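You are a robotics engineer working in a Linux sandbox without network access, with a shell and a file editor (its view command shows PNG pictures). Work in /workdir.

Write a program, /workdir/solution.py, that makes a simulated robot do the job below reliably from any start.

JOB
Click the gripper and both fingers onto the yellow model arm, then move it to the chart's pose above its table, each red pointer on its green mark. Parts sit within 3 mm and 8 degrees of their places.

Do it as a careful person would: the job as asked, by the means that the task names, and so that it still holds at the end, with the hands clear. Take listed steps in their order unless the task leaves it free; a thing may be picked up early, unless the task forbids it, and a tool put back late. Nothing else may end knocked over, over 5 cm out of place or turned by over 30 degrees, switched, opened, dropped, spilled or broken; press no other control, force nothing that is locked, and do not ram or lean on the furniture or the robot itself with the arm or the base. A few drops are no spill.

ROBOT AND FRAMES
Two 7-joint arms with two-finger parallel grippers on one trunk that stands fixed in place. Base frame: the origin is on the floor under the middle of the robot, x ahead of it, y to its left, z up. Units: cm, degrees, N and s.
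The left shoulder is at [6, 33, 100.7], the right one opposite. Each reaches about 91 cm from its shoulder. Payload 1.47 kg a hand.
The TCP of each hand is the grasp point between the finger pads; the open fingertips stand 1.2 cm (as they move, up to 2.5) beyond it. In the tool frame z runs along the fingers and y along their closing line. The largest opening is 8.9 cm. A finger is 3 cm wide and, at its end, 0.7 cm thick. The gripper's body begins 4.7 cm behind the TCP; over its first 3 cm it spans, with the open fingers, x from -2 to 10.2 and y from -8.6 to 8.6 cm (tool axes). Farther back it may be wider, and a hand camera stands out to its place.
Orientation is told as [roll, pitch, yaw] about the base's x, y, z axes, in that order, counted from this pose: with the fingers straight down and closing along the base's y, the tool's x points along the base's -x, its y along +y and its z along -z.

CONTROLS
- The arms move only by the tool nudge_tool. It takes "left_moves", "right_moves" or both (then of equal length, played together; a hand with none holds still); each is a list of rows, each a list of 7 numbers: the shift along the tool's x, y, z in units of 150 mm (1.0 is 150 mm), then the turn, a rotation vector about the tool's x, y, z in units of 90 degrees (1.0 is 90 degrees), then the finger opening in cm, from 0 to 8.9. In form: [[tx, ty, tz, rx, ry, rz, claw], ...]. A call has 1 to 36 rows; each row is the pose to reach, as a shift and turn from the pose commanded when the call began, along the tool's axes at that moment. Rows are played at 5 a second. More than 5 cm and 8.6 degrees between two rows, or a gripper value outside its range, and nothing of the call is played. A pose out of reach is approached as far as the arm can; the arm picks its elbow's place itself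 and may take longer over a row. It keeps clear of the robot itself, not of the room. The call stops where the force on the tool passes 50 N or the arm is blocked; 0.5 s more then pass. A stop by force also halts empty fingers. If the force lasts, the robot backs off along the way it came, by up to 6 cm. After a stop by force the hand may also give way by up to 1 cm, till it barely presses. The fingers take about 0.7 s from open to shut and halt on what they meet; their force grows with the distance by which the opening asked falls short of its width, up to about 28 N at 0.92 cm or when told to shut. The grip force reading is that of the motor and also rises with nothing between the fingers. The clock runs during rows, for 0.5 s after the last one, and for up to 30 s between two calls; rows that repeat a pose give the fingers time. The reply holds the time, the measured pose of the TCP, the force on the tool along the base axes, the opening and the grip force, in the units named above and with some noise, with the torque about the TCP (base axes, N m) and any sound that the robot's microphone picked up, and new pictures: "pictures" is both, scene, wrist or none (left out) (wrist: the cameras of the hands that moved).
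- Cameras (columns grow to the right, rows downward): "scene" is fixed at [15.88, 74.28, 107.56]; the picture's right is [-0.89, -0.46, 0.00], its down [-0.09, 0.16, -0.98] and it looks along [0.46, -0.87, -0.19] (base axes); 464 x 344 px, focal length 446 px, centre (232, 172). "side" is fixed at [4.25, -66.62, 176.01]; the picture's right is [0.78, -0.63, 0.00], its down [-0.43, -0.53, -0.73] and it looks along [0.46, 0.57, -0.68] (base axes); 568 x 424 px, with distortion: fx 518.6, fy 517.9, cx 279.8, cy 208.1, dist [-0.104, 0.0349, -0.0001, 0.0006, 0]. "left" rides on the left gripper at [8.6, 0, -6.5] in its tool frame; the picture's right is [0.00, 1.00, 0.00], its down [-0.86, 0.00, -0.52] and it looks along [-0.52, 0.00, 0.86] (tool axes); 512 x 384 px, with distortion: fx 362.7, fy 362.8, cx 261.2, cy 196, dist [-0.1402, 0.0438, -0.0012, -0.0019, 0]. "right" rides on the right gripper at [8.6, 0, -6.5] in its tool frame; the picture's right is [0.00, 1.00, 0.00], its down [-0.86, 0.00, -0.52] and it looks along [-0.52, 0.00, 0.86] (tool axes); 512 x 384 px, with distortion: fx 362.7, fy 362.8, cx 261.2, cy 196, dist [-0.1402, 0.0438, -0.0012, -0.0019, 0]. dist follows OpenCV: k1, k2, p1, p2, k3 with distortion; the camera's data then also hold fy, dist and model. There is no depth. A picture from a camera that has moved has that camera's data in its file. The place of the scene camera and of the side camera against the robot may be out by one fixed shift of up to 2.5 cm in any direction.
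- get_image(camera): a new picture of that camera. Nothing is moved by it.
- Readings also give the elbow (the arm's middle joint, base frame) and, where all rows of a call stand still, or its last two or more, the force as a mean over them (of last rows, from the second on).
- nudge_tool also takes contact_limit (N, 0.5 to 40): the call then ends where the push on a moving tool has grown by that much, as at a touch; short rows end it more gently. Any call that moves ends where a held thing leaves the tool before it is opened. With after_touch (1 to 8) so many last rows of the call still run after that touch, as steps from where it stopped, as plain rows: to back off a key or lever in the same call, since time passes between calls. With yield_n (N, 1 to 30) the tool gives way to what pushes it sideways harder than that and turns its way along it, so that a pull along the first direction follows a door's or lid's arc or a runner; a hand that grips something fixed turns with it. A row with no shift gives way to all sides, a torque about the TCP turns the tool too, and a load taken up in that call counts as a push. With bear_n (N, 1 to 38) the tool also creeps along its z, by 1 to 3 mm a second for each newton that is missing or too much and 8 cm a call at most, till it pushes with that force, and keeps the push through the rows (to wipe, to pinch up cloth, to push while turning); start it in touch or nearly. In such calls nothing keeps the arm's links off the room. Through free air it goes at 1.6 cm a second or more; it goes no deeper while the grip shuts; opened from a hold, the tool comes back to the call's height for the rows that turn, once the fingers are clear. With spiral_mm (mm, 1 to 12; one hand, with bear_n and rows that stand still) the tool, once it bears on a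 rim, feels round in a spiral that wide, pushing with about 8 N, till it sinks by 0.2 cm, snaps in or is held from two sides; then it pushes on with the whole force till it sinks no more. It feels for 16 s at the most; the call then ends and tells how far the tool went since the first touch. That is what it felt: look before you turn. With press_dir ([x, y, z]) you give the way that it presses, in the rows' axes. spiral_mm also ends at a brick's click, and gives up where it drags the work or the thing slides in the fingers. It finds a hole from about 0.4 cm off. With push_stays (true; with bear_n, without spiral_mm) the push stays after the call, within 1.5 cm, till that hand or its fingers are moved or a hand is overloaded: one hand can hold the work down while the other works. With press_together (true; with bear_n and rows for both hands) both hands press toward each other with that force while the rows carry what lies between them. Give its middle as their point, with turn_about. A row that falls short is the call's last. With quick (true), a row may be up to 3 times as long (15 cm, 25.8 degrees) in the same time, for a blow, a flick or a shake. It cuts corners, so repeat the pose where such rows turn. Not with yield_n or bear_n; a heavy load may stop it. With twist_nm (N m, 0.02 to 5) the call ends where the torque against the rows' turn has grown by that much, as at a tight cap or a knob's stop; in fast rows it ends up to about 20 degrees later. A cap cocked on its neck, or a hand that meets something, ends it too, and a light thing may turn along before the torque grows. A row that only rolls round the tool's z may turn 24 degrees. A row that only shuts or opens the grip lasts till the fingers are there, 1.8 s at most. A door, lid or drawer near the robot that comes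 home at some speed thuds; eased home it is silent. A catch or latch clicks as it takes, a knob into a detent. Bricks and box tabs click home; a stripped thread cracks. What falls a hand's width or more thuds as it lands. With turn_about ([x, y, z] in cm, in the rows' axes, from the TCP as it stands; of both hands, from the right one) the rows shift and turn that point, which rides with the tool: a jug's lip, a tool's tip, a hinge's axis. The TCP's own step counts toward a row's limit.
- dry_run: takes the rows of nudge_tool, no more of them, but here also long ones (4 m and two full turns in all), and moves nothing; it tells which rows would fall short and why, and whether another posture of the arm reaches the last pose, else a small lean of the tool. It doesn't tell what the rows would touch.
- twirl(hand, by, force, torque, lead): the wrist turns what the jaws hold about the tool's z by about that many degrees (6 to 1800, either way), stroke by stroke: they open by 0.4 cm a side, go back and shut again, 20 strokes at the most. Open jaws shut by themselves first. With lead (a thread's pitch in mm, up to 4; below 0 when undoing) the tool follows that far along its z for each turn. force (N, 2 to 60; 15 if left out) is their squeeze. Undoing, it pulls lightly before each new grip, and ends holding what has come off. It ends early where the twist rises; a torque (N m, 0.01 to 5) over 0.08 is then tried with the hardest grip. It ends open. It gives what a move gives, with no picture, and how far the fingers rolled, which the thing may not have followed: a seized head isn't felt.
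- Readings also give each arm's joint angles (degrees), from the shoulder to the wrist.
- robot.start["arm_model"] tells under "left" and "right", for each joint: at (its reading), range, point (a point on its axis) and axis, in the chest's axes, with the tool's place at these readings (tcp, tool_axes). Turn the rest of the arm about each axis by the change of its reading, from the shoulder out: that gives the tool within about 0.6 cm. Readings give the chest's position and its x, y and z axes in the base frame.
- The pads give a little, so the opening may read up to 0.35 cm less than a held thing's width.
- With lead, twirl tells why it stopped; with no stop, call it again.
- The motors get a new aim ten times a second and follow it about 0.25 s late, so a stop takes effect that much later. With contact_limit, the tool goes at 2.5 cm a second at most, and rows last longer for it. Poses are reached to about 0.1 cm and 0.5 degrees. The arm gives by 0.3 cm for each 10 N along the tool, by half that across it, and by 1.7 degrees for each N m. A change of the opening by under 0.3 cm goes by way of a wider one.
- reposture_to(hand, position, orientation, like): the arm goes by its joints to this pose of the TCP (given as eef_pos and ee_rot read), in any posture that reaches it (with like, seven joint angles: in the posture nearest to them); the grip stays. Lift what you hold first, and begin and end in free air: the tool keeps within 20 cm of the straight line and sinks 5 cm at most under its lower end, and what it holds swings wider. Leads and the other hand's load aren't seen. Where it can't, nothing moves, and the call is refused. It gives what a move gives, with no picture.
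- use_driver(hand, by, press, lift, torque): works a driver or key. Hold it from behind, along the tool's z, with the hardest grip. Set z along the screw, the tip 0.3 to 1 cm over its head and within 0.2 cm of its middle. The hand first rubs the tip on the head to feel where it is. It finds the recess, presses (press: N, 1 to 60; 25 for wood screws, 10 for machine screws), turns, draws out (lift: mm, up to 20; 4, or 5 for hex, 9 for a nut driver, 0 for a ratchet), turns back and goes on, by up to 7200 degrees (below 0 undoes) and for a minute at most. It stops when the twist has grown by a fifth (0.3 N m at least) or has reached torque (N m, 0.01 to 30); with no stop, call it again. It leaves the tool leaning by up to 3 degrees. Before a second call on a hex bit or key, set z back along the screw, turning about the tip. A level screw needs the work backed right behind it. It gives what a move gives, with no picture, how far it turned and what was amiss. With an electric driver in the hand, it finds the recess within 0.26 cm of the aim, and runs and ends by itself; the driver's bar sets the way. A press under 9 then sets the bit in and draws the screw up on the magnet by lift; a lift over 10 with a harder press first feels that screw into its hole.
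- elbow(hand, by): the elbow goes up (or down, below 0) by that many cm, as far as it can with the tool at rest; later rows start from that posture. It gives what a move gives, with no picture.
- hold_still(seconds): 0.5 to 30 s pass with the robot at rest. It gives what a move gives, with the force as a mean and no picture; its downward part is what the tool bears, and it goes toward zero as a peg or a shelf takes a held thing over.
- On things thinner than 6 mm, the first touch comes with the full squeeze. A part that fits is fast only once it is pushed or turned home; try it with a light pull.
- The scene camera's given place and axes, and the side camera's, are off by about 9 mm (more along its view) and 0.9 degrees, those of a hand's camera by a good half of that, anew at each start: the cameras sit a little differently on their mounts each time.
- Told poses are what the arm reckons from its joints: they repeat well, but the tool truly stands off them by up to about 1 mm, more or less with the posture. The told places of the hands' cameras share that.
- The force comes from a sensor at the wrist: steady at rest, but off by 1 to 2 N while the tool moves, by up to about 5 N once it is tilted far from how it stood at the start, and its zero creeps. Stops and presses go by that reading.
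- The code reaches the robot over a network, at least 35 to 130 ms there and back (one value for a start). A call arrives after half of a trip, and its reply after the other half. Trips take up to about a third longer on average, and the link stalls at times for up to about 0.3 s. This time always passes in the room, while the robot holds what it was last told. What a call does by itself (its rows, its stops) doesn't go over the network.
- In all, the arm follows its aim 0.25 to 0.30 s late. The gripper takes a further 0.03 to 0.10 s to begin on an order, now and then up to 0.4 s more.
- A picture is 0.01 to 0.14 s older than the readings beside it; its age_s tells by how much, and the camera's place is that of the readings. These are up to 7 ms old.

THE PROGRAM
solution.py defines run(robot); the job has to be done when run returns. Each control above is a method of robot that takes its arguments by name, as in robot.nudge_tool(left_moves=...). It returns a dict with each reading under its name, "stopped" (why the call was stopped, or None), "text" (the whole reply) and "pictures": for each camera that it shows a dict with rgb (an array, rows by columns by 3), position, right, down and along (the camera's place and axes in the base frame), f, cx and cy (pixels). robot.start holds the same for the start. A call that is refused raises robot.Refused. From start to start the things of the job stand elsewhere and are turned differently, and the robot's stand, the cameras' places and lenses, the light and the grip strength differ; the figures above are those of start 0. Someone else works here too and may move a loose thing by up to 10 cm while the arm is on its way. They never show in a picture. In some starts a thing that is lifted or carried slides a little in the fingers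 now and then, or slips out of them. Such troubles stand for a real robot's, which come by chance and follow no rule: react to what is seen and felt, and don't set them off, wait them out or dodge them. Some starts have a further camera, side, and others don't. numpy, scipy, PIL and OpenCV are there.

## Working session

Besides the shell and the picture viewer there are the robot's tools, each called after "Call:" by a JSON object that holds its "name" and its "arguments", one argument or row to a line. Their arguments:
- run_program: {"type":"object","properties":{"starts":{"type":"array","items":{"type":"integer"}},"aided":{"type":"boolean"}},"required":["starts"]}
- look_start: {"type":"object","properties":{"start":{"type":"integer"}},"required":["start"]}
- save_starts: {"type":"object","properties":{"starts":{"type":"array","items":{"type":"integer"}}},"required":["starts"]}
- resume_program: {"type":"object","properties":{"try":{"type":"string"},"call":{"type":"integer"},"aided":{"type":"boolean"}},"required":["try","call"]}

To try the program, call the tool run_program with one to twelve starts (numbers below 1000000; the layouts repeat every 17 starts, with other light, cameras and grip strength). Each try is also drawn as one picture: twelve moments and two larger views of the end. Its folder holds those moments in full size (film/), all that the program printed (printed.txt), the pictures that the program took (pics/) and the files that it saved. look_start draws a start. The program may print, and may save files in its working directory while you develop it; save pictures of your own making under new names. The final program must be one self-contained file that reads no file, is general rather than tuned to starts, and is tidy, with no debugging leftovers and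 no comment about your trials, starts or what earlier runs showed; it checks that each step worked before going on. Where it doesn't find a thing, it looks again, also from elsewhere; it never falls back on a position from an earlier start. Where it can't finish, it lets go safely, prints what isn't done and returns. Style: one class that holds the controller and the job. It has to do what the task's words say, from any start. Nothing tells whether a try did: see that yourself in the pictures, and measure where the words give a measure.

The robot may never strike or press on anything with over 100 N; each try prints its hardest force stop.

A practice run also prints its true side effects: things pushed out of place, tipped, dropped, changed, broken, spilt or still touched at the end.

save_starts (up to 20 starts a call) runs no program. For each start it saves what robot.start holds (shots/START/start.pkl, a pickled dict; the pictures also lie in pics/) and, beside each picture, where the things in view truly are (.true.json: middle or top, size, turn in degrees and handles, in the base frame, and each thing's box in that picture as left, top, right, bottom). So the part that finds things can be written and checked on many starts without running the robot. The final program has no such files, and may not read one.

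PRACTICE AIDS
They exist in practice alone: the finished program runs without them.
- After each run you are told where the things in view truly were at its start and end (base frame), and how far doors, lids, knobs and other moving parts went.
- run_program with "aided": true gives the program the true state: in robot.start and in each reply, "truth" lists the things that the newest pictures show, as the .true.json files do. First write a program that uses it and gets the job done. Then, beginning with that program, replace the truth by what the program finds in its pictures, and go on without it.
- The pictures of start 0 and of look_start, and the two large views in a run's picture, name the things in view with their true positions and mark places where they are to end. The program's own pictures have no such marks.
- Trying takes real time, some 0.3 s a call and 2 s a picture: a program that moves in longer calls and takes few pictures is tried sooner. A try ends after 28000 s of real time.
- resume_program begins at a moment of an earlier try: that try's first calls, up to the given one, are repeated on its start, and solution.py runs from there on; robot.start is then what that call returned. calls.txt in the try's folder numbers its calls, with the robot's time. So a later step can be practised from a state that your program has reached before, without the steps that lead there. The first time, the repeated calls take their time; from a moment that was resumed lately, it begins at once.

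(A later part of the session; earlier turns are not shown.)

```bash
sed -n 940,1350p /workdir/solution.py
```

```text
class ModelArmJob:
    """Drives the robot and does the job: look, mount the three parts, pose the model arm, check."""

    def __init__(self, robot):
        self.robot = robot
        self.reply = robot.start
        self.chains = {hand: make_chain(robot.start, hand) for hand in HANDS}
        self.aim = {hand: self.tool(hand) for hand in HANDS}
        self.claw = {hand: min(8.9, robot.start[hand + "_width"]) for hand in HANDS}
        self.lens = {hand: inv(self.tool(hand)) @ make_view(robot.start["pictures"][hand]).told for hand in HANDS}
        self.mounts = {hand: np.eye(4) for hand in HANDS}
        self.parking = {hand: parking_posture(self.chains[hand], self.posture(hand)) for hand in HANDS}
        self.random = np.random.default_rng(0)
        self.clouds = {}
        self.table = TABLE
        self.bare = np.zeros(MAP.shape[:2], bool)
        self.heights = room_heights(self.bare, 25.0, 0.0)
        self.kit = None
        self.joints = PARKED.copy()
        self.goal = np.full(5, np.nan)
        self.posed = False
        self.in_doubt = False
        self.model_views = []
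        self.failed_grasps = []
        self.mirages = []
        self.setbacks = 0
        self.loose = []
        self.held = None
        self.seated = [False] * len(PARTS)

    # ------------------------------------------------------------------------ the job

    def run(self):
        try:
            self.take_stock(self.survey(self.find_kit()))
            self.read_goal()
            for _ in range(3):
                self.mount_parts()
                self.pose_arm(self.goal)
                self.posed = self.check()
                if self.posed:
                    break
        except Exception as trouble:
            print("Stopped:", trouble)
        self.leave()
        missing = [f"the {kind.name} is not mounted" for (kind, _), there in zip(PARTS, self.seated) if not there]
        missing += ["the model arm is not confirmed in the chart's pose"] * (not self.posed)
        print("Not done: " + "; ".join(missing) if missing else "Done: parts mounted, all pointers on their marks.")

    def mount_parts(self):
        for _ in range(14):
            if self.in_doubt:
                self.inspect()
            if all(self.seated):
                return
            if np.abs(self.joints - PARKED).max() > 12:
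                self.pose_arm(PARKED)
            self.mount_next()
        if not all(self.seated):
            raise RuntimeError("a part could not be mounted")

    def try_anew(self, trouble):
        """Has everything looked over again after a setback, and gives up at the third one."""
        self.in_doubt, self.setbacks = True, self.setbacks + 1
        if self.setbacks > 2:
            raise RuntimeError(trouble)

    def leave(self):
        """Sets down whatever is held and takes both hands away."""
        try:
            if self.held:
                self.put_down()
            for hand in HANDS:
                self.park(hand)
        except Exception as trouble:
            print("The hands are not parked:", trouble)

    # ------------------------------------------------------------------------ readings and plain moves

    def tool(self, hand):
        spin = Rotation.from_euler("xyz", self.reply[hand + "_ee_rot"], degrees=True).as_matrix()
        return frame(self.reply[hand + "_eef_pos"], spin) @ FINGERS_DOWN

    def posture(self, hand):
        return np.array(self.reply[hand + "_joint angles"], float)

    def width(self, hand):
        return self.reply[hand + "_width"]

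    def heard(self, sound):
        return any(line.startswith("heard") and sound in line for line in self.reply["text"].splitlines())

    def note(self, hand, reply, aim):
        """Takes in a move's reply; tells whether the move went through."""
        self.reply = reply
        through = not (reply["stopped"] or "out of reach" in reply["text"] or "leant on" in reply["text"])
        self.aim[hand] = aim if through else self.tool(hand)
        self.in_doubt |= "leant on" in reply["text"] or any(self.heard(sound) for sound in ("pop", "click", "thud"))
        return through

    def move(self, hand, poses, step=2.0, angle=5.0, rest=0, **options):
        """Moves the tool through the poses on straight lines; tells whether it got there."""
        rows = interpolate([self.aim[hand], *poses], step, angle)[1:]
        rows += rows[-1:] * rest
        while rows:
            batch, rows = rows[:36], rows[36:]
            moves = [[*(difference(self.aim[hand], pose) / ([15] * 3 + [90] * 3)).tolist(), float(self.claw[hand])]
                     for pose in batch]
            if not self.note(hand, self.robot.nudge_tool(**{hand + "_moves": moves}, **options), batch[-1]):
                return False
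        return True

    def set_claw(self, hand, opening):
        if abs(opening - self.claw[hand]) > 0.01:
            self.claw[hand] = opening
            self.move(hand, [self.aim[hand]], rest=2)

    def grip(self, hand, width):
        """Shuts the fingers; tells whether they hold something that wide."""
        self.set_claw(hand, 0.0)
        return -0.35 < self.width(hand) - width < 0.3

    # ------------------------------------------------------------------------ keeping clear of things

    def part_pose(self, index, joints=None):
        return link_frames(self.kit, self.joints if joints is None else joints)[4] @ PARTS[index][1]

    def model_solids(self, joints=None):
        """The model arm with the parts that are on it."""
        solids = kit_solids(self.kit, self.joints if joints is None else joints)
        for index in np.flatnonzero(self.seated):
            solids += placed(self.part_pose(index, joints), PARTS[index][0].solids)
        return solids

    def obstacles(self, joints=None, without=None):
        if self.kit is None:
            return []
        solids = self.model_solids(joints) + placed(self.kit @ shift(z=-GROUND_SPARE), [BOARD])
        for thing in self.loose:
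            solids += placed(thing.pose, thing.kind.solids) if thing is not without else []
        return solids

    def cloud(self, opening, load):
        """Points on the hand and on what it holds, each with the distance that it is to keep."""
        key = round(opening, 1)
        if key not in self.clouds:
            solids = hand_solids(key)
            tips = surface(solids[:2] + [solids[8], solids[13]], 0.5)
            rest = surface(solids[2:8] + solids[9:13] + solids[14:], 1.2)
            self.clouds[key] = np.r_[tips, rest], np.r_[np.zeros(len(tips)), np.full(len(rest), 0.45)]
        points, radii = self.clouds[key]
        if load:
            extra = surface(load, 0.7)
            return np.r_[points, extra], np.r_[radii, np.zeros(len(extra))]
        return points, radii

    def room_for(self, points, radii, solids):
        """The least clearance in each row of points, counted up to 3 cm."""
        room = points[..., 2] - self.table + GROUND_SPARE - on_map(self.heights, points) - radii
        radii = np.broadcast_to(radii, room.shape)
        lows, highs = (points - radii[..., None]).min(-2) - 3, (points + radii[..., None]).max(-2) + 3
        for s in solids:
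            span = np.abs(s.pose[:3, :3]) @ s.half
            near = ((s.pose[:3, 3] + span > lows) & (s.pose[:3, 3] - span < highs)).all(-1)
            if near.any():
                room[near] = np.minimum(room[near], distance(points[near], [s]) - radii[near])
        return np.minimum(room.min(-1), 3.0)

    def hand_room(self, tools, opening, solids, load=None):
        points, radii = self.cloud(opening, load)
        return self.room_for(apply(np.asarray(tools), points), radii, solids)

    def arm_room(self, hand, postures, solids, other_posture):
        """Clearance of the arm's links from the room, from the other arm and from the robot's own columns."""
        balls, other = arm_balls(self.chains[hand], postures), arm_balls(self.chains[OTHER[hand]], other_posture)[0]
        columns = [self.chains[side].points[0] - drop * Z for side in HANDS for drop in (8, 16, 24)]

        def apart(mine, centres, radii):
            return (np.linalg.norm(balls[:, mine, None] - centres, axis=-1) - BALL_RADII[mine, None] - radii).min((1, 2))

        outer = (BALL_LINKS >= 2) & (BALL_LINKS < 7)
        return np.min([self.room_for(balls[:, outer], BALL_RADII[outer], solids),
                       apart(BALL_LINKS >= 2, other, BALL_RADII + 1.5), apart(BALL_LINKS >= 4, columns, 7.0),
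                       apart(BALL_LINKS >= 5, balls[:, None, BALL_LINKS < 2], BALL_RADII[BALL_LINKS < 2])], axis=0)

    def choose(self, options, extra=None, enough=3):
        """The options (hand, path, cost) whose paths an arm can follow, the best first, each with its posture.

        extra gives an option's further cost, such as that of the steps after it.
        """
        options, solids, found = sorted(options, key=lambda option: option.cost), self.obstacles(), []
        for first in range(0, len(options), 16):
            batch = options[first:first + 16]
            if len(found) >= enough and batch[0].cost + 1.0 > min(option.total for option in found):
                break
            for hand in HANDS:
                mine, chain = [option for option in batch if option.hand == hand], self.chains[hand]
                if not mine:
                    continue
                solved = solve_postures(chain, np.array([option.path[0] for option in mine]), self.posture(hand))
                for option, postures, costs in zip(mine, *solved):
                    postures = postures[np.isfinite(costs)]
                    if not len(postures):
                        continue
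                    trails, costs = follow(chain, postures, interpolate(option.path, 4.0, 10.0))
                    room = self.arm_room(hand, trails, solids, self.parking[OTHER[hand]]).reshape(len(postures), -1).min(1)
                    costs += np.abs(postures - self.posture(hand)).max(1) / 200 + np.where(room > 1.0, 2 - room / 1.5, np.inf)
                    option.posture, option.total = postures[costs.argmin()], option.cost + costs.min()
                    if extra and np.isfinite(option.total):
                        option.total += extra(option)
                    if np.isfinite(option.total):
                        found.append(option)
        return sorted(found, key=lambda option: option.total)

    def route(self, hand, goal):
        """Corner postures of a clear way through joint space, or None."""
        chain, start, solids = self.chains[hand], self.posture(hand), self.obstacles()
        load = placed(self.held.grip, self.held.kind.solids) if self.held and self.held.hand == hand else None

        def room(postures):
            return np.minimum(self.hand_room(tool_poses(chain, postures), self.width(hand), solids, load),
                              self.arm_room(hand, postures, solids, self.posture(OTHER[hand])))

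        ends = np.array([start, goal])
        end_tools, end_room = tool_poses(chain, ends), room(ends)
        nearest = end_tools[:, 0, 3].min()

        def clear(corners, spread=0):
            """Whether the way keeps its distances, and keeps a load well over the table."""
            for step in (12.0, 1.5):
                postures = straight(corners, step)
                places = tool_poses(chain, postures)[:, :3, 3]
                from_ends = np.linalg.norm(places[:, None] - end_tools[:, :3, 3], axis=-1)
                if (room(postures) < np.minimum(2.0, (end_room - 0.1 + 0.12 * from_ends).min(1))).any():
                    return False
                if load and places[:, 0].min() < nearest - 2 - min(spread / 2, max(0, nearest - self.kit[0, 3] + 18)):
                    return False
            return True

        def eased(spread):
            """Both end postures with the tool raised and drawn back."""
            moved = end_tools.copy()
            up, back = self.random.uniform(0, spread, (2, 2, 1))
            moved[:, :3, 3] += up * Z - back * end_tools[:, :3, 2]
            moved[:, :3, 3] += self.random.normal(0, spread / 4, (2, 3)) - spread / 5 * X
            postures = ends
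            for _ in range(6):
                postures = np.clip(postures + joint_step(chain, postures, moved, 0.01)[0], chain.low + 12, chain.high - 12)
            return postures

        if clear(ends):
            return ends
        ways_out, ways_in = [[start]], [[goal]]
        for spread in (6, 10, 14, 18, 24, 30):
            for a, b in (eased(spread) for _ in range(16)):
                ways_out += [[start, a]] * clear([start, a], spread)
                ways_in += [[b, goal]] * clear([b, goal], spread)
            tries = []
            for k in range(60):
                out, into = (ways[-1 - self.random.integers(min(len(ways), 16)) if k % 6 != side else 0]
                             for side, ways in enumerate((ways_out, ways_in)))
                between = (out[-1] + into[0]) / 2 + self.random.normal(0, spread, 7) + [0, -spread, 0, 0, 0, 0, 0]
                tries.append(out + [np.clip(between, chain.low + 12, chain.high - 12)] * (k % 6 > 3) + into)
            for corners in sorted(tries, key=lambda corners: len(straight(corners))):
                if clear(corners, spread):
                    return np.array(corners)
        return None

    def travel(self, hand, posture, goal):
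        """Takes the arm by its joints, along a clear way, to that posture at the goal pose."""
        corners = self.route(hand, posture)
        if corners is None:
            return False
        behind, ahead = corners[0], list(corners[1:])
        while ahead:
            pose = tool_poses(self.chains[hand], ahead[0])[0] if ahead[1:] else goal
            stride = np.abs(ahead[0] - behind).max()
            reply = self.reposture(hand, ahead[0], pose) if stride < 70 else None
            if reply is None and stride > 10:
                ahead.insert(0, (behind + ahead[0]) / 2)
            elif reply is None or not self.note(hand, reply, pose) or self.lost():
                return False
            else:
                behind = ahead.pop(0)
        return True

    def reposture(self, hand, posture, pose):
        try:
            return self.robot.reposture_to(hand=hand, position=pose[:3, 3].tolist(), like=posture.tolist(),
                                           orientation=[float(a) for a in roll_pitch_yaw(pose @ FINGERS_DOWN)])
        except self.robot.Refused:
            return None

    def park(self, hand):
        posture = self.parking[hand]
        for _ in range(4):
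            if np.abs(self.posture(hand) - posture).max() < 12:
                return
            if self.travel(hand, posture, tool_poses(self.chains[hand], posture)[0]):
                return
        raise RuntimeError(f"the {hand} arm found no way to its parking place")

    def reach(self, choices):
        """Takes a hand to the start of the first choice that it can get to, and gives that choice."""
        for choice in choices[:6]:
            self.park(OTHER[choice.hand])
            if self.travel(choice.hand, choice.posture, choice.path[0]):
                return choice
            if self.lost():
                break
        return None

    # ------------------------------------------------------------------------ looking

    def picture(self, hand):
        """Lets the hand come to rest and takes a picture with its camera."""
        self.move(hand, [self.aim[hand]])
        view = make_view(self.robot.get_image(camera=hand)["pictures"][hand], hand, self.tool(hand), self.width(hand))
        view.pose = view.told @ self.mounts[hand]
        return view

    def look(self, eye, target, hands=HANDS, liked_roll=None):
        """A picture of the target from that place, or from the nearest one that a hand can get to."""
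        options = []
        for hand in hands:
            busy = 0.0 if np.abs(self.posture(hand) - self.parking[hand]).max() > 12 else 0.7
            for move in (0 * X, -5 * X, 5 * Z, 5 * Z - 8 * X, 8 * Z + 6 * X):
                along = unit(np.subtract(target, eye + move))
                down = unit(np.cross(along, Y))
                camera = frame(eye + move, np.column_stack([np.cross(down, along), down, along]))
                rolls = np.arange(-180, 180, 30)
                poses = [camera @ turn(Z, -roll - (liked_roll or 0)) @ turn(X, -5) @ inv(self.lens[hand] @ self.mounts[hand])
                         for roll in rolls]
                options += [SimpleNamespace(hand=hand, path=[pose], cost=busy + np.linalg.norm(move) / 3
                                            + abs(roll) / (150 if liked_roll is None else 30))
                            for pose, roll, room in zip(poses, rolls, self.hand_room(poses, 8.9, self.obstacles()))
                            if room > 1.5]
        choice = self.reach(self.choose(options))
        if not choice:
            return []
        self.set_claw(choice.hand, 8.9)
        return [self.picture(choice.hand)]

    def find_kit(self):
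        """Finds the pegboard that the model arm stands on; gives the view that showed it."""
        views = [make_view(self.robot.start["pictures"][hand], hand, self.tool(hand), self.width(hand)) for hand in HANDS]
        for hand in HANDS:
            self.move(hand, [shift(z=max(0.0, 112 - self.tool(hand)[2, 3])) @ self.aim[hand]], step=3.0)
        places = [(30, 14), (30, -12), (22, -35), (22, 38), (42, 10)]
        while True:
            for view in views:
                covered = silhouette(view, own_fingers(view), 6)
                lattice = hole_lattice(dark_dots(view, TABLE + 1, (20, -60), (90, 60), covered))
                kit, score = match_board(view, *lattice, covered) if lattice else (None, 0)
                if score > 0.35:
                    self.kit = kit
                    self.map_room([view])
                    return view
            if not places:
                raise RuntimeError("the model arm's board was not found")
            x, y = places.pop(0)
            views = self.look(np.array([x - 4, y, 120]), (x + 20, y * 0.7, TABLE), liked_roll=0)

    def sweep(self):
        """Views of the board and of the table round it, from both hands."""
        views = []
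        for hand, stations in SURVEY.items():
            for eye, target, roll in stations:
                new = self.look(apply(self.kit, eye), apply(self.kit, target), [hand], roll)
                self.map_room(new)
                views += new
        return views

    def survey(self, first_view):
        """Sweeps the table, and calibrates the hands' cameras on the board's holes."""
        views = self.sweep()
        for whole_board in (True, False):
            sightings = [(view, *holes) for view in [first_view, *views] for holes in [board_holes(view, self.kit, self.joints)]
                         if holes and (not whole_board or (np.ptp(holes[0], axis=0)[:2] / PITCH > np.add(HOLES, -1.5)).all())]
            if any(sum(view.hand == hand for view, _, _ in sightings) < 2 - whole_board for hand in HANDS):
                raise RuntimeError("the board was not seen well enough")
            self.kit, self.mounts = calibrate(sightings, self.kit)
            for view in [first_view, *views]:
                view.pose = view.told @ self.mounts[view.hand]
        self.table = self.kit[2, 3] - 1
        self.bare[:] = False
        self.map_room([first_view, *views])
        return views

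    def map_room(self, views):
        self.bare |= distance(MAP + 0.5 * Z, placed(self.kit, [BOARD])) < 1.5
        for view in views:
            self.bare |= bare_table(view, self.kit, self.joints)
        self.heights = room_heights(self.bare, self.kit[0, 3] - 18, self.kit[1, 3] + 18)

    # ------------------------------------------------------------------------ keeping track of the loose things

    def known(self, kind):
        return [thing for thing in self.loose if thing.kind is kind]

    def forget(self, *things):
        self.loose = [other for other in self.loose if not any(other is thing for thing in things)]

    def unaccounted(self, kind):
        """How many things of that kind are neither mounted, held nor known on the table."""
        known = [thing.kind for thing in self.loose + [self.held] if thing]
        known += [part for (part, _), there in zip(PARTS, self.seated) if there]
        return (2 if kind is FINGER else 1) - sum(other is kind for other in known)

    def spot(self, views, kind, rest, low, high):
        """Things of that kind and rest that the views show between the corners, the clearest first."""
```

```bash
sed -n 1350,1780p /workdir/solution.py
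```

```text
        """Things of that kind and rest that the views show between the corners, the clearest first."""
        solids, found = self.obstacles(), []
        board = apply(self.kit @ BOARD.pose, outline(BOARD, 1.0)[0])[:, :2]
        levels = [(low, high, self.table), (np.maximum(low, board.min(0)), np.minimum(high, board.max(0)), self.table + 1)]
        for merit, pose in sorted((guess for a, b, level in levels if (b > a).all()
                                   for guess in guesses(views, kind, rest, a, b, level)), key=lambda guess: -guess[0]):
            ring = middle(kind, pose) + outline(cylinder(np.eye(4), kind.solids[0].half.max() + 1.8, 1), 0.7)[0]
            free = distance(surface(placed(pose, kind.solids[:1]), 0.5), solids).min() > -0.3
            on_table = on_map(self.bare, ring).mean()
            if len(found) < 6 and merit > 0.26 and free and on_table > 0.52:
                pose, share = settle(views, kind, pose, solids)
                merit += share + on_table / 3 - sum(0.25 for place in self.mirages if gap(place, pose)[0] < 1)
                if share > 0.3 and merit > 0.85 and stands_out(views, kind, pose, solids):
                    found.append(SimpleNamespace(kind=kind, pose=pose, merit=merit))
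        return found

    def take_stock(self, views, place=None):
        """Adds the things that are unaccounted for, as far as the views show them (near that place)."""
        low, high = (place[:2] - 15, place[:2] + 15) if place is not None else self.kit[:2, 3] + [[-30, -52], [24, 26]]
        for view in views:
            view.covered = silhouette(view, own_fingers(view) + self.model_solids()[len(FIXTURE):], 2)
        for kind in (GRIPPER, STAND, FINGER):
            if self.unaccounted(kind) > 0:
                found = [thing for rest in kind.rests[:3] for thing in self.spot(views, kind, rest, low, high)]
                for thing in sorted(found, key=lambda thing: -thing.merit):
                    free = distance(surface(placed(thing.pose, kind.solids[:1]), 0.5), self.obstacles()).min() > -0.3
                    if self.unaccounted(kind) > 0 and free:
                        self.loose.append(thing)

    def search_near(self, place):
        """Looks at that place of the table from three sides for whatever is unaccounted for."""
        target = np.array([*place[:2], self.table])
        views = [view for side in ((-16, 0, 30), (-5, 15, 30), (-5, -15, 30)) for view in self.look(target + side, target)]
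        self.map_room(views)
        self.forget_moved(views)
        self.take_stock(views, target)

    def forget_moved(self, views):
        """Forgets the things that the views should show and don't."""
        for thing in list(self.loose):
            others = self.obstacles(without=thing)
            corners = surface(placed(thing.pose, thing.kind.solids[:1]), 1.0)
            showing = [view for view, row in zip(views, colours_at(views, corners, others)) if np.isfinite(row).mean() > 0.8]
            if showing and not refine(showing, thing.kind, thing.pose, others)[1] > 0.25:
                self.forget(thing)

    def find_again(self, kind):
        """Sweeps the table anew, then looks closer all round the kit; tells whether a thing of that kind was found."""
        views = self.sweep()
        self.forget_moved(views)
        self.take_stock(views)
        places = [(6, 12), (8, -12), (-20, 14), (-20, -12), (-14, -38), (4, -36)]
        while places and not self.known(kind):
            self.search_near(apply(self.kit, (*places.pop(0), 0)))
        return bool(self.known(kind))

    # ------------------------------------------------------------------------ picking up and setting down

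    def pick_options(self, thing, floor, aside=None):
        """Ways to take the thing from the table with the pads above that plane of its own frame."""
        kind, others, options = thing.kind, self.obstacles(without=thing), []
        ground = (thing.pose[2, :3], lowest(drawn(kind, thing.pose)) + 0.2 - thing.pose[2, 3])
        for grasp in grasps(kind, [ground, floor], aside):
            tool = thing.pose @ grasp.pose
            lean = np.degrees(np.arccos(np.clip(-tool[2, 2], -1, 1)))
            if lean > 62 or abs(tool[2, 1]) > 0.1:
                continue
            for spare in (2.2, 1.2):
                room = self.hand_room([tool @ shift(z=-back) for back in (0, 1, 2, 3.5, 5, 7, 9)], grasp.width + spare, others)
                if room.min() > 0.3:
                    cost = grasp.cost + (lean / 40) ** 2 + (2.2 - spare) + 1.5 * max(0, 1.0 - room[1:].min())
                    cost += sum(4 for failed in self.failed_grasps if np.less(gap(failed, tool), (1, 10)).all())
                    options += [SimpleNamespace(hand=hand, path=[tool @ shift(z=-9), tool], cost=cost + 0.2 * grasp.width,
                                                thing=thing, grasp=grasp, opening=grasp.width + spare) for hand in HANDS]
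                    break
        return options

    def pick(self, choices):
        """Takes up a thing as one of the choices says, with a close look before each step toward it."""
        choice = self.reach(choices)
        if not choice:
            return False
        hand, thing, views = choice.hand, choice.thing, []
        self.set_claw(hand, choice.opening)
        others, expected = self.obstacles(without=thing), thing.pose
        for back in (3.0, 0.0):
            views.append(self.picture(hand))
            thing.pose, share = refine(views, thing.kind, thing.pose, others, (0.15, 0.15, 0.05, 4), (7, 4, 2.5, 1.5))
            far, turned = gap(expected, thing.pose)
            still = refine(views[-1:], thing.kind, thing.pose, others, (0.02, 0.02, 0.02, 1), (2,))[1]
            if still < 0.25 or far > 0.7 or turned > 15:
                self.mirages.append(expected)
                break
            if not self.move(hand, [thing.pose @ choice.grasp.pose @ shift(z=-back)], step=0.5, contact_limit=6):
                break
        else:
            if self.grip(hand, choice.grasp.width):
                self.forget(thing)
                grip = inv(self.tool(hand)) @ thing.pose
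                self.held = SimpleNamespace(hand=hand, kind=thing.kind, taken=grip, grip=grip, width=self.width(hand),
                                            opening=choice.opening)
                self.move(hand, [shift(z=0.8) @ self.aim[hand], shift(z=0.8) @ self.aim[hand] @ shift(z=-7)], step=1.0)
                return True
            self.mirages += [expected] * (self.width(hand) < 0.5)
            self.set_claw(hand, choice.opening)
        self.move(hand, [choice.path[0]], step=1.0)
        self.failed_grasps.append(choice.path[1])
        self.forget(thing)
        self.search_near(expected[:3, 3])
        return False

    def lost(self):
        return self.held is not None and abs(self.width(self.held.hand) - self.held.width) > 0.5

    def release(self, away):
        """Opens the hand and draws it back."""
        hand, opening, self.held = self.held.hand, self.held.opening, None
        self.set_claw(hand, opening)
        self.move(hand, [self.aim[hand] @ shift(z=-away)], step=1.0)

    def recover(self):
        """After a part has left the fingers: looks for it under the hand."""
        place = self.tool(self.held.hand)[:3, 3]
        self.release(0.0)
        self.in_doubt = True
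        self.search_near(place)

    def put_down(self):
        """Sets the held part on a free spot of the table, resting as handily as the grip allows."""
        held, solids, options = self.held, self.obstacles(), []
        spots = apply(self.kit, [(x, y, -1) for x in (-20, -12, -4) for y in (-6, -14, 2, -28, 10)])
        for rank, rest in enumerate(held.kind.rests):
            for roll in range(0, 360, 90):
                pose = resting(held.kind, rest @ turn(Z, roll))
                tool = pose @ inv(held.grip)
                if tool[2, 2] > -0.45 or lowest(placed(tool, pad_solids(held.opening))) < 0.05:
                    continue
                for spot in spots[distance(spots + Z, solids) > 4.5][:4]:
                    for yaw in range(0, 360, 45):
                        end = shift(*spot) @ turn(Z, yaw) @ tool
                        path = [shift(z=5) @ end, end, end @ shift(z=-6)]
                        if self.hand_room(path, held.opening, solids).min() > 0.25:
                            options.append(SimpleNamespace(hand=held.hand, path=path, cost=2 * rank + 1 + tool[2, 2]))
        choice = None if self.lost() else self.reach(self.choose(options))
        if self.lost():
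            return self.recover()
        if not choice:
            raise RuntimeError(f"no place was found to set the {held.kind.name} down")
        self.move(held.hand, [shift(z=-0.6) @ choice.path[1]], step=0.2, contact_limit=3)
        self.release(6.0)
        self.search_near(choice.path[1][:3, 3])

    # ------------------------------------------------------------------------ mounting the parts

    def seat_options(self, hand, kind, grip, width):
        """Ways to bring a part that is held like that onto a free seat."""
        solids, options = self.obstacles(), []
        for index, (part, _) in enumerate(PARTS):
            for k in range(kind.symmetry * (part is kind and not self.seated[index])):
                spin = turn(Z, 360 / kind.symmetry * k)
                seat = self.part_pose(index) @ spin
                path = [seat @ shift(z=3) @ inv(grip), seat @ inv(grip), seat @ inv(grip) @ shift(z=-3.5)]
                room = min(self.hand_room(interpolate(path[:2], 1.0), width, solids).min(),
                           self.hand_room(interpolate(path[1:], 1.0), width + 1.2, solids).min())
                blind = (inv(seat) @ path[0] @ self.lens[hand])[2, 3] < 5
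                if room > 0.2:
                    options.append(SimpleNamespace(hand=hand, path=path, cost=0.8 * index + 4 * blind, index=index, spin=spin))
        return options

    def mount_next(self):
        """One attempt to fetch a part that is still loose and to seat it."""
        kind = PARTS[self.seated.index(False)][0]
        if not self.known(kind) and not self.find_again(kind):
            return self.try_anew(f"the {kind.name} was not found")
        things, costs = self.known(kind), {}

        def seating(option):
            grip = inv(option.grasp.pose)
            key = (option.hand, option.grasp.width, *np.round(grip[:3, 2:], 1).ravel())
            if key not in costs:
                choices = self.choose(self.seat_options(option.hand, kind, grip, option.grasp.width))
                costs[key] = choices[0].total if choices else np.inf
            return costs[key]

        for thing in sorted(things, key=lambda thing: np.linalg.norm(thing.pose[:2, 3] - self.kit[:2, 3])):
            choices = self.choose(self.pick_options(thing, (Z, 0.5)), seating)
            if choices:
                return self.pick(choices) and self.seat()
        self.shift_part(things)

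    def shift_choices(self, things):
        """Ways to take one of the things such that it can be set down again, on its handiest side if possible."""
        kind = things[0].kind
        for rest, aside in [(rest, aside) for aside in (None, -1.25, 1.25) for rest in kind.rests]:
            options = []
            for thing, roll in [(thing, roll) for thing in things for roll in range(0, 360, 90)]:
                pose = resting(kind, rest @ turn(Z, roll))
                options += [option for option in self.pick_options(thing, (pose[2, :3], 0.3 - pose[2, 3]), aside)
                            if (pose @ option.grasp.pose)[2, 2] < -0.55]
            choices = self.choose(options)
            if choices:
                return choices
        return []

    def shift_part(self, things):
        """Turns a part over, or moves it into the open, where no grip on it leads to its seat.

        Where the model arm stands in the way, its turret is swung aside first.
        """
        standing = self.joints
        for swing in (0, -60, 60):
            self.joints = swung = standing + [swing, 0, 0, 0, 0]
            choices, self.joints = self.shift_choices(things), standing
            if choices and (not swing or self.turn_joints(swung, 2)):
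                return self.pick(self.shift_choices(things) if swing else choices) and self.put_down()
        self.mirages += [thing.pose for thing in things]
        self.forget(*things)
        self.try_anew(f"the {things[0].kind.name} cannot be gripped where it is")

    def measure_grip(self, view, margin):
        """Updates where the part sits between the pads; it has slid or turned if that fits better by the margin."""
        held, down = self.held, -view.tool[2, :3] * (X + Z)

        def slid(grip, step, degrees):
            centre = shift(*middle(held.kind, grip))
            return shift(*step) @ centre @ turn(Y, degrees) @ inv(centre) @ grip

        def best(starts, spread):
            fits = []
            for start in starts:
                values, shares = fit_edges([view], lambda v: drawn(held.kind, view.tool @ slid(start, v[:3], v[3])),
                                           spread, (), (4, 2.5, 1.5))
                fits.append((np.nan_to_num(shares[0]), slid(start, values[:3], values[3])))
            return max(fits, key=lambda fit: fit[0])

        share, near = best([shift(y=aside) @ held.taken for aside in (0, -0.1, 0.1)], (0.04, 0.04, 0.04, 0.7))
        centred = shift(y=(near - held.taken)[1, 3]) @ held.taken
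        better, far = best([slid(centred, way * down, degrees) for way in np.arange(-0.1, 1.3, 0.2)
                            for degrees in (-10, 0, 10)], (0.1, 0.04, 0.1, 3))
        held.grip = far if better > share + margin else near

    def measure_seat(self, view, index):
        """The seat's pose as this view has it, or None where the view shows that it isn't there."""
        others = self.obstacles() + placed(view.tool @ self.held.grip, self.held.kind.solids)

        def frames(v):
            return link_frames(shift(*v[:3]) @ self.kit, self.joints + [0, 0, 0, v[3], v[4]])

        def head(v):
            wrist, flange = frames(v)[3:]
            return drawn(GRIPPER, flange) if index else placed(wrist, LINKS[3][:1]) + placed(flange, LINKS[4])

        fits = []
        for turned in (0, -4, 4, -8, 8) if index else (0,):
            start = np.r_[0, 0, 0, 0, turned]
            values, shares = fit_edges([view], lambda v: head(start + v), (0.08, 0.08, 0.05, 0.5, 1.5 if index else 1.0),
                                       others, (8, 5, 3, 2, 1.5))
            fits.append((shares[0] - 0.004 * abs(turned), start + values))
        share, values = max(fits, key=lambda fit: np.nan_to_num(fit[0]))
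        if share < 0.33:
            return None
        seat = frames(values)[4] @ PARTS[index][1]
        self.joints = self.joints + [0, 0, 0, 0, values[4]]
        return seat

    def seat(self):
        """Carries the held part to its seat and presses it home, feeling round the seat if it doesn't go in."""
        held, hand = self.held, self.held.hand
        choice = None if self.lost() else self.reach(self.choose(self.seat_options(hand, held.kind, held.grip, held.width)))
        for along, across, margin in FEELING if choice else []:
            view = self.picture(hand)
            if self.lost():
                break
            self.measure_grip(view, margin)
            seat = self.measure_seat(view, choice.index)
            if seat is None:
                self.in_doubt = True
                break
            closing = view.tool[:3, 1]
            home = shift(*along * unit(np.cross(seat[:3, 2], closing)) + across * closing) @ seat @ choice.spin

            def tool_at(height):
                return home @ shift(z=height) @ inv(held.grip)

            self.move(hand, [tool_at(1.3)], step=0.5, rest=1, contact_limit=5)
            self.move(hand, [tool_at(-0.2)], step=0.1, contact_limit=6)
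            snapped = self.heard("snap")
            if not snapped and not self.lost() and (inv(home) @ self.tool(hand) @ held.grip)[2, 3] < 0.45:
                self.move(hand, [tool_at(-0.6)], step=0.08, contact_limit=12)
                snapped = self.heard("snap")
            if snapped:
                self.release(3.5)
                self.seated[choice.index] = True
                self.in_doubt |= (self.parts_seen([self.picture(hand)])[self.seated] < 0.35).any()
                return
            self.move(hand, [tool_at(3.0)], step=0.7)
        self.put_down()

    # ------------------------------------------------------------------------ measuring and posing the model arm

    def parts_seen(self, views):
        """For each part, the share of its edges that the views show at its seat."""
        model, every = kit_solids(self.kit, self.joints), set(range(len(PARTS)))

        def flange(v):
            return shift(*v[:3]) @ link_frames(self.kit, self.joints)[4] @ turn(Z, v[3])

        def parts(pose, indices):
            return [s for index in indices for s in drawn(PARTS[index][0], pose @ PARTS[index][1])]

        head = flange(fit_edges(views, lambda v: placed(flange(v), LINKS[4][:1]) + parts(flange(v), np.flatnonzero(self.seated)),
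                                (0.1, 0.1, 0.07, 1.5), model[:-2], (10, 6, 4, 2.5, 1.5))[0])
        return np.array([mean_share(fit_edges(views, lambda v: parts(head @ shift(*v), [index]), (0.04,) * 3,
                                              model[:-1] + parts(head, every - {index}), (3, 2, 1.5))[1]) for index in every])

    def measure_joints(self, views):
        """Fits the model arm's joints to the views, trying each one far and wide where there is doubt."""
        def fitted(joints, first=0, reaches=(6, 4, 2.5, 1.5, 1.5)):
            skipped = len(FIXTURE) + sum(map(len, LINKS[:first]))
            values, shares = fit_edges(views, lambda v: self.model_solids(joints + v)[skipped:],
                                       np.where(np.arange(5) < first, 0.3, (3, 3, 3, 5, 5)), self.model_solids(joints)[:skipped], reaches)
            return joints + values, np.nan_to_num(mean_share(shares))

        joints, share = fitted(self.joints)
        if self.in_doubt or share < 0.45:
            for link in range(4 + self.seated[0]):
                fits = [(*fitted(joints + turned * np.eye(5)[link], link, (4, 2)), turned) for turned in range(-42, 43, 7)]
                joints = max(fits, key=lambda fit: fit[1] - 0.04 * bool(fit[2]))[0]
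            joints, share = fitted(joints)
        if share < 0.3:
            raise RuntimeError("the model arm is not seen where it should be")
        self.joints = joints

    def inspect(self, number=2):
        """Views the model arm from its dials' side, measures its joints and sees which parts are on it."""
        turret, views = link_frames(self.kit, self.joints)[0], []
        centre = apply(inv(turret), np.mean([link_frames(self.kit, self.joints)[k][:3, 3] for k in (1, 2, 4)], axis=0))
        for side in [(-26, 12, 16), (-27, -10, 13), (-18, 20, 22), (-20, 0, 26)]:
            views += self.look(apply(turret, centre + side), apply(turret, centre)) if len(views) < number else []
        for _ in range(2):
            self.measure_joints(views)
            before, shares = self.seated, self.parts_seen(views)
            there = (shares > 0.5) | (before & ~(shares < 0.3))
            self.seated = (there & there[0]).tolist()
            if self.seated == before:
                break
        self.model_views, self.in_doubt = views, False
        return views

    def read_goal(self):
        """Takes the pose to reach from the green marks on the dials."""
        for number in (2, 4):
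            turns = green_marks(self.inspect(number), self.kit, self.joints, self.obstacles())
            self.goal = np.where(np.isfinite(self.goal), self.goal, DETENT * np.round((self.joints + turns) / DETENT))
            if np.isfinite(self.goal).all():
                return
        raise RuntimeError("the green marks were not all seen")

    def turn_joints(self, goal, link):
        """Grips that link and leads it along while the joints go to the goal; tells whether there was a way to."""
        start, options = self.joints, []
        steps = [start + (goal - start) * share for share in np.linspace(0, 1, int(np.abs(goal - start).max() / 4) + 2)]
        heads = np.array([apply(link_frames(self.kit, joints)[4], [(0, 0, 0), (0, 0, 4)]) for joints in steps])
        if self.room_for(heads, 3.0, []).min() < 0:
            return False
        for hold in link_holds(link):
            tools = [link_frames(self.kit, joints)[link] @ hold.pose for joints in steps]
            way_in, way_out = ([tool @ shift(z=-back) for back in (4, 2.5, 1.2, 0)] for tool in (tools[0], tools[-1]))
            rooms = [self.hand_room(way, hold.width + 2, self.obstacles(joints)).min()
                     for way, joints in ((way_in, start), (way_out, goal))]
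            rooms += [self.hand_room([tool], hold.width + 1, self.obstacles(joints))[0]
                      for tool, joints in list(zip(tools, steps))[::4]]
            if min(rooms) > 0.25:
                options += [SimpleNamespace(hand=hand, path=[way_in[0], *tools[::3], tools[-1], way_out[0]], cost=hold.cost,
                                            tools=tools, width=hold.width) for hand in HANDS]
        choice = self.reach(self.choose(options))
        if not choice:
            return False
        hand = choice.hand
        self.set_claw(hand, choice.width + 2)
        if self.move(hand, choice.tools[:1], step=0.5, contact_limit=6) and self.grip(hand, choice.width):
            self.move(hand, choice.tools[1:], rest=2, contact_limit=25)
            self.joints = steps[int(np.argmin([sum(np.divide(gap(tool, self.tool(hand)), (1, 5))) for tool in choice.tools]))]
        self.set_claw(hand, choice.width + 2)
        self.move(hand, [self.aim[hand] @ shift(z=-4)], step=1.0)
        return True

    def pose_arm(self, goal):
        """Twists the flange by the gripper, then leads the other four joints by the wrist's housing.

        Where no hand can follow the wrist all the way round, the turret is swung the rest of it by the forearm.
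        """
        for _ in range(3):
            if abs(goal[4] - self.joints[4]) > 3 and self.seated[0]:
                self.turn_joints(np.r_[self.joints[:4], goal[4]], 4)
            if np.abs(goal - self.joints)[1:4].max() > 3:
                for turret in np.linspace(goal[0], PARKED[0], 3):
                    if self.turn_joints(np.r_[turret, goal[1:4], self.joints[4]], 3):
                        break
            if abs(goal[0] - self.joints[0]) > 3 >= np.abs(goal - self.joints)[1:4].max():
                self.turn_joints(np.r_[goal[0], self.joints[1:]], 2)
            self.inspect()
            if np.abs(goal - self.joints)[:4 + self.seated[0]].max() <= 3:
                return

    def check(self):
        """Whether the latest views show all parts in place and every pointer on its mark."""
        turns = green_marks(self.model_views, self.kit, self.joints, self.obstacles())
        if not np.isfinite(turns).all():
            turns = green_marks(self.inspect(4), self.kit, self.joints, self.obstacles())
        return all(self.seated) and np.abs(self.goal - self.joints).max() <= 4 and not (np.abs(turns) > 12).any()


def run(robot):
    ModelArmJob(robot).run()
```

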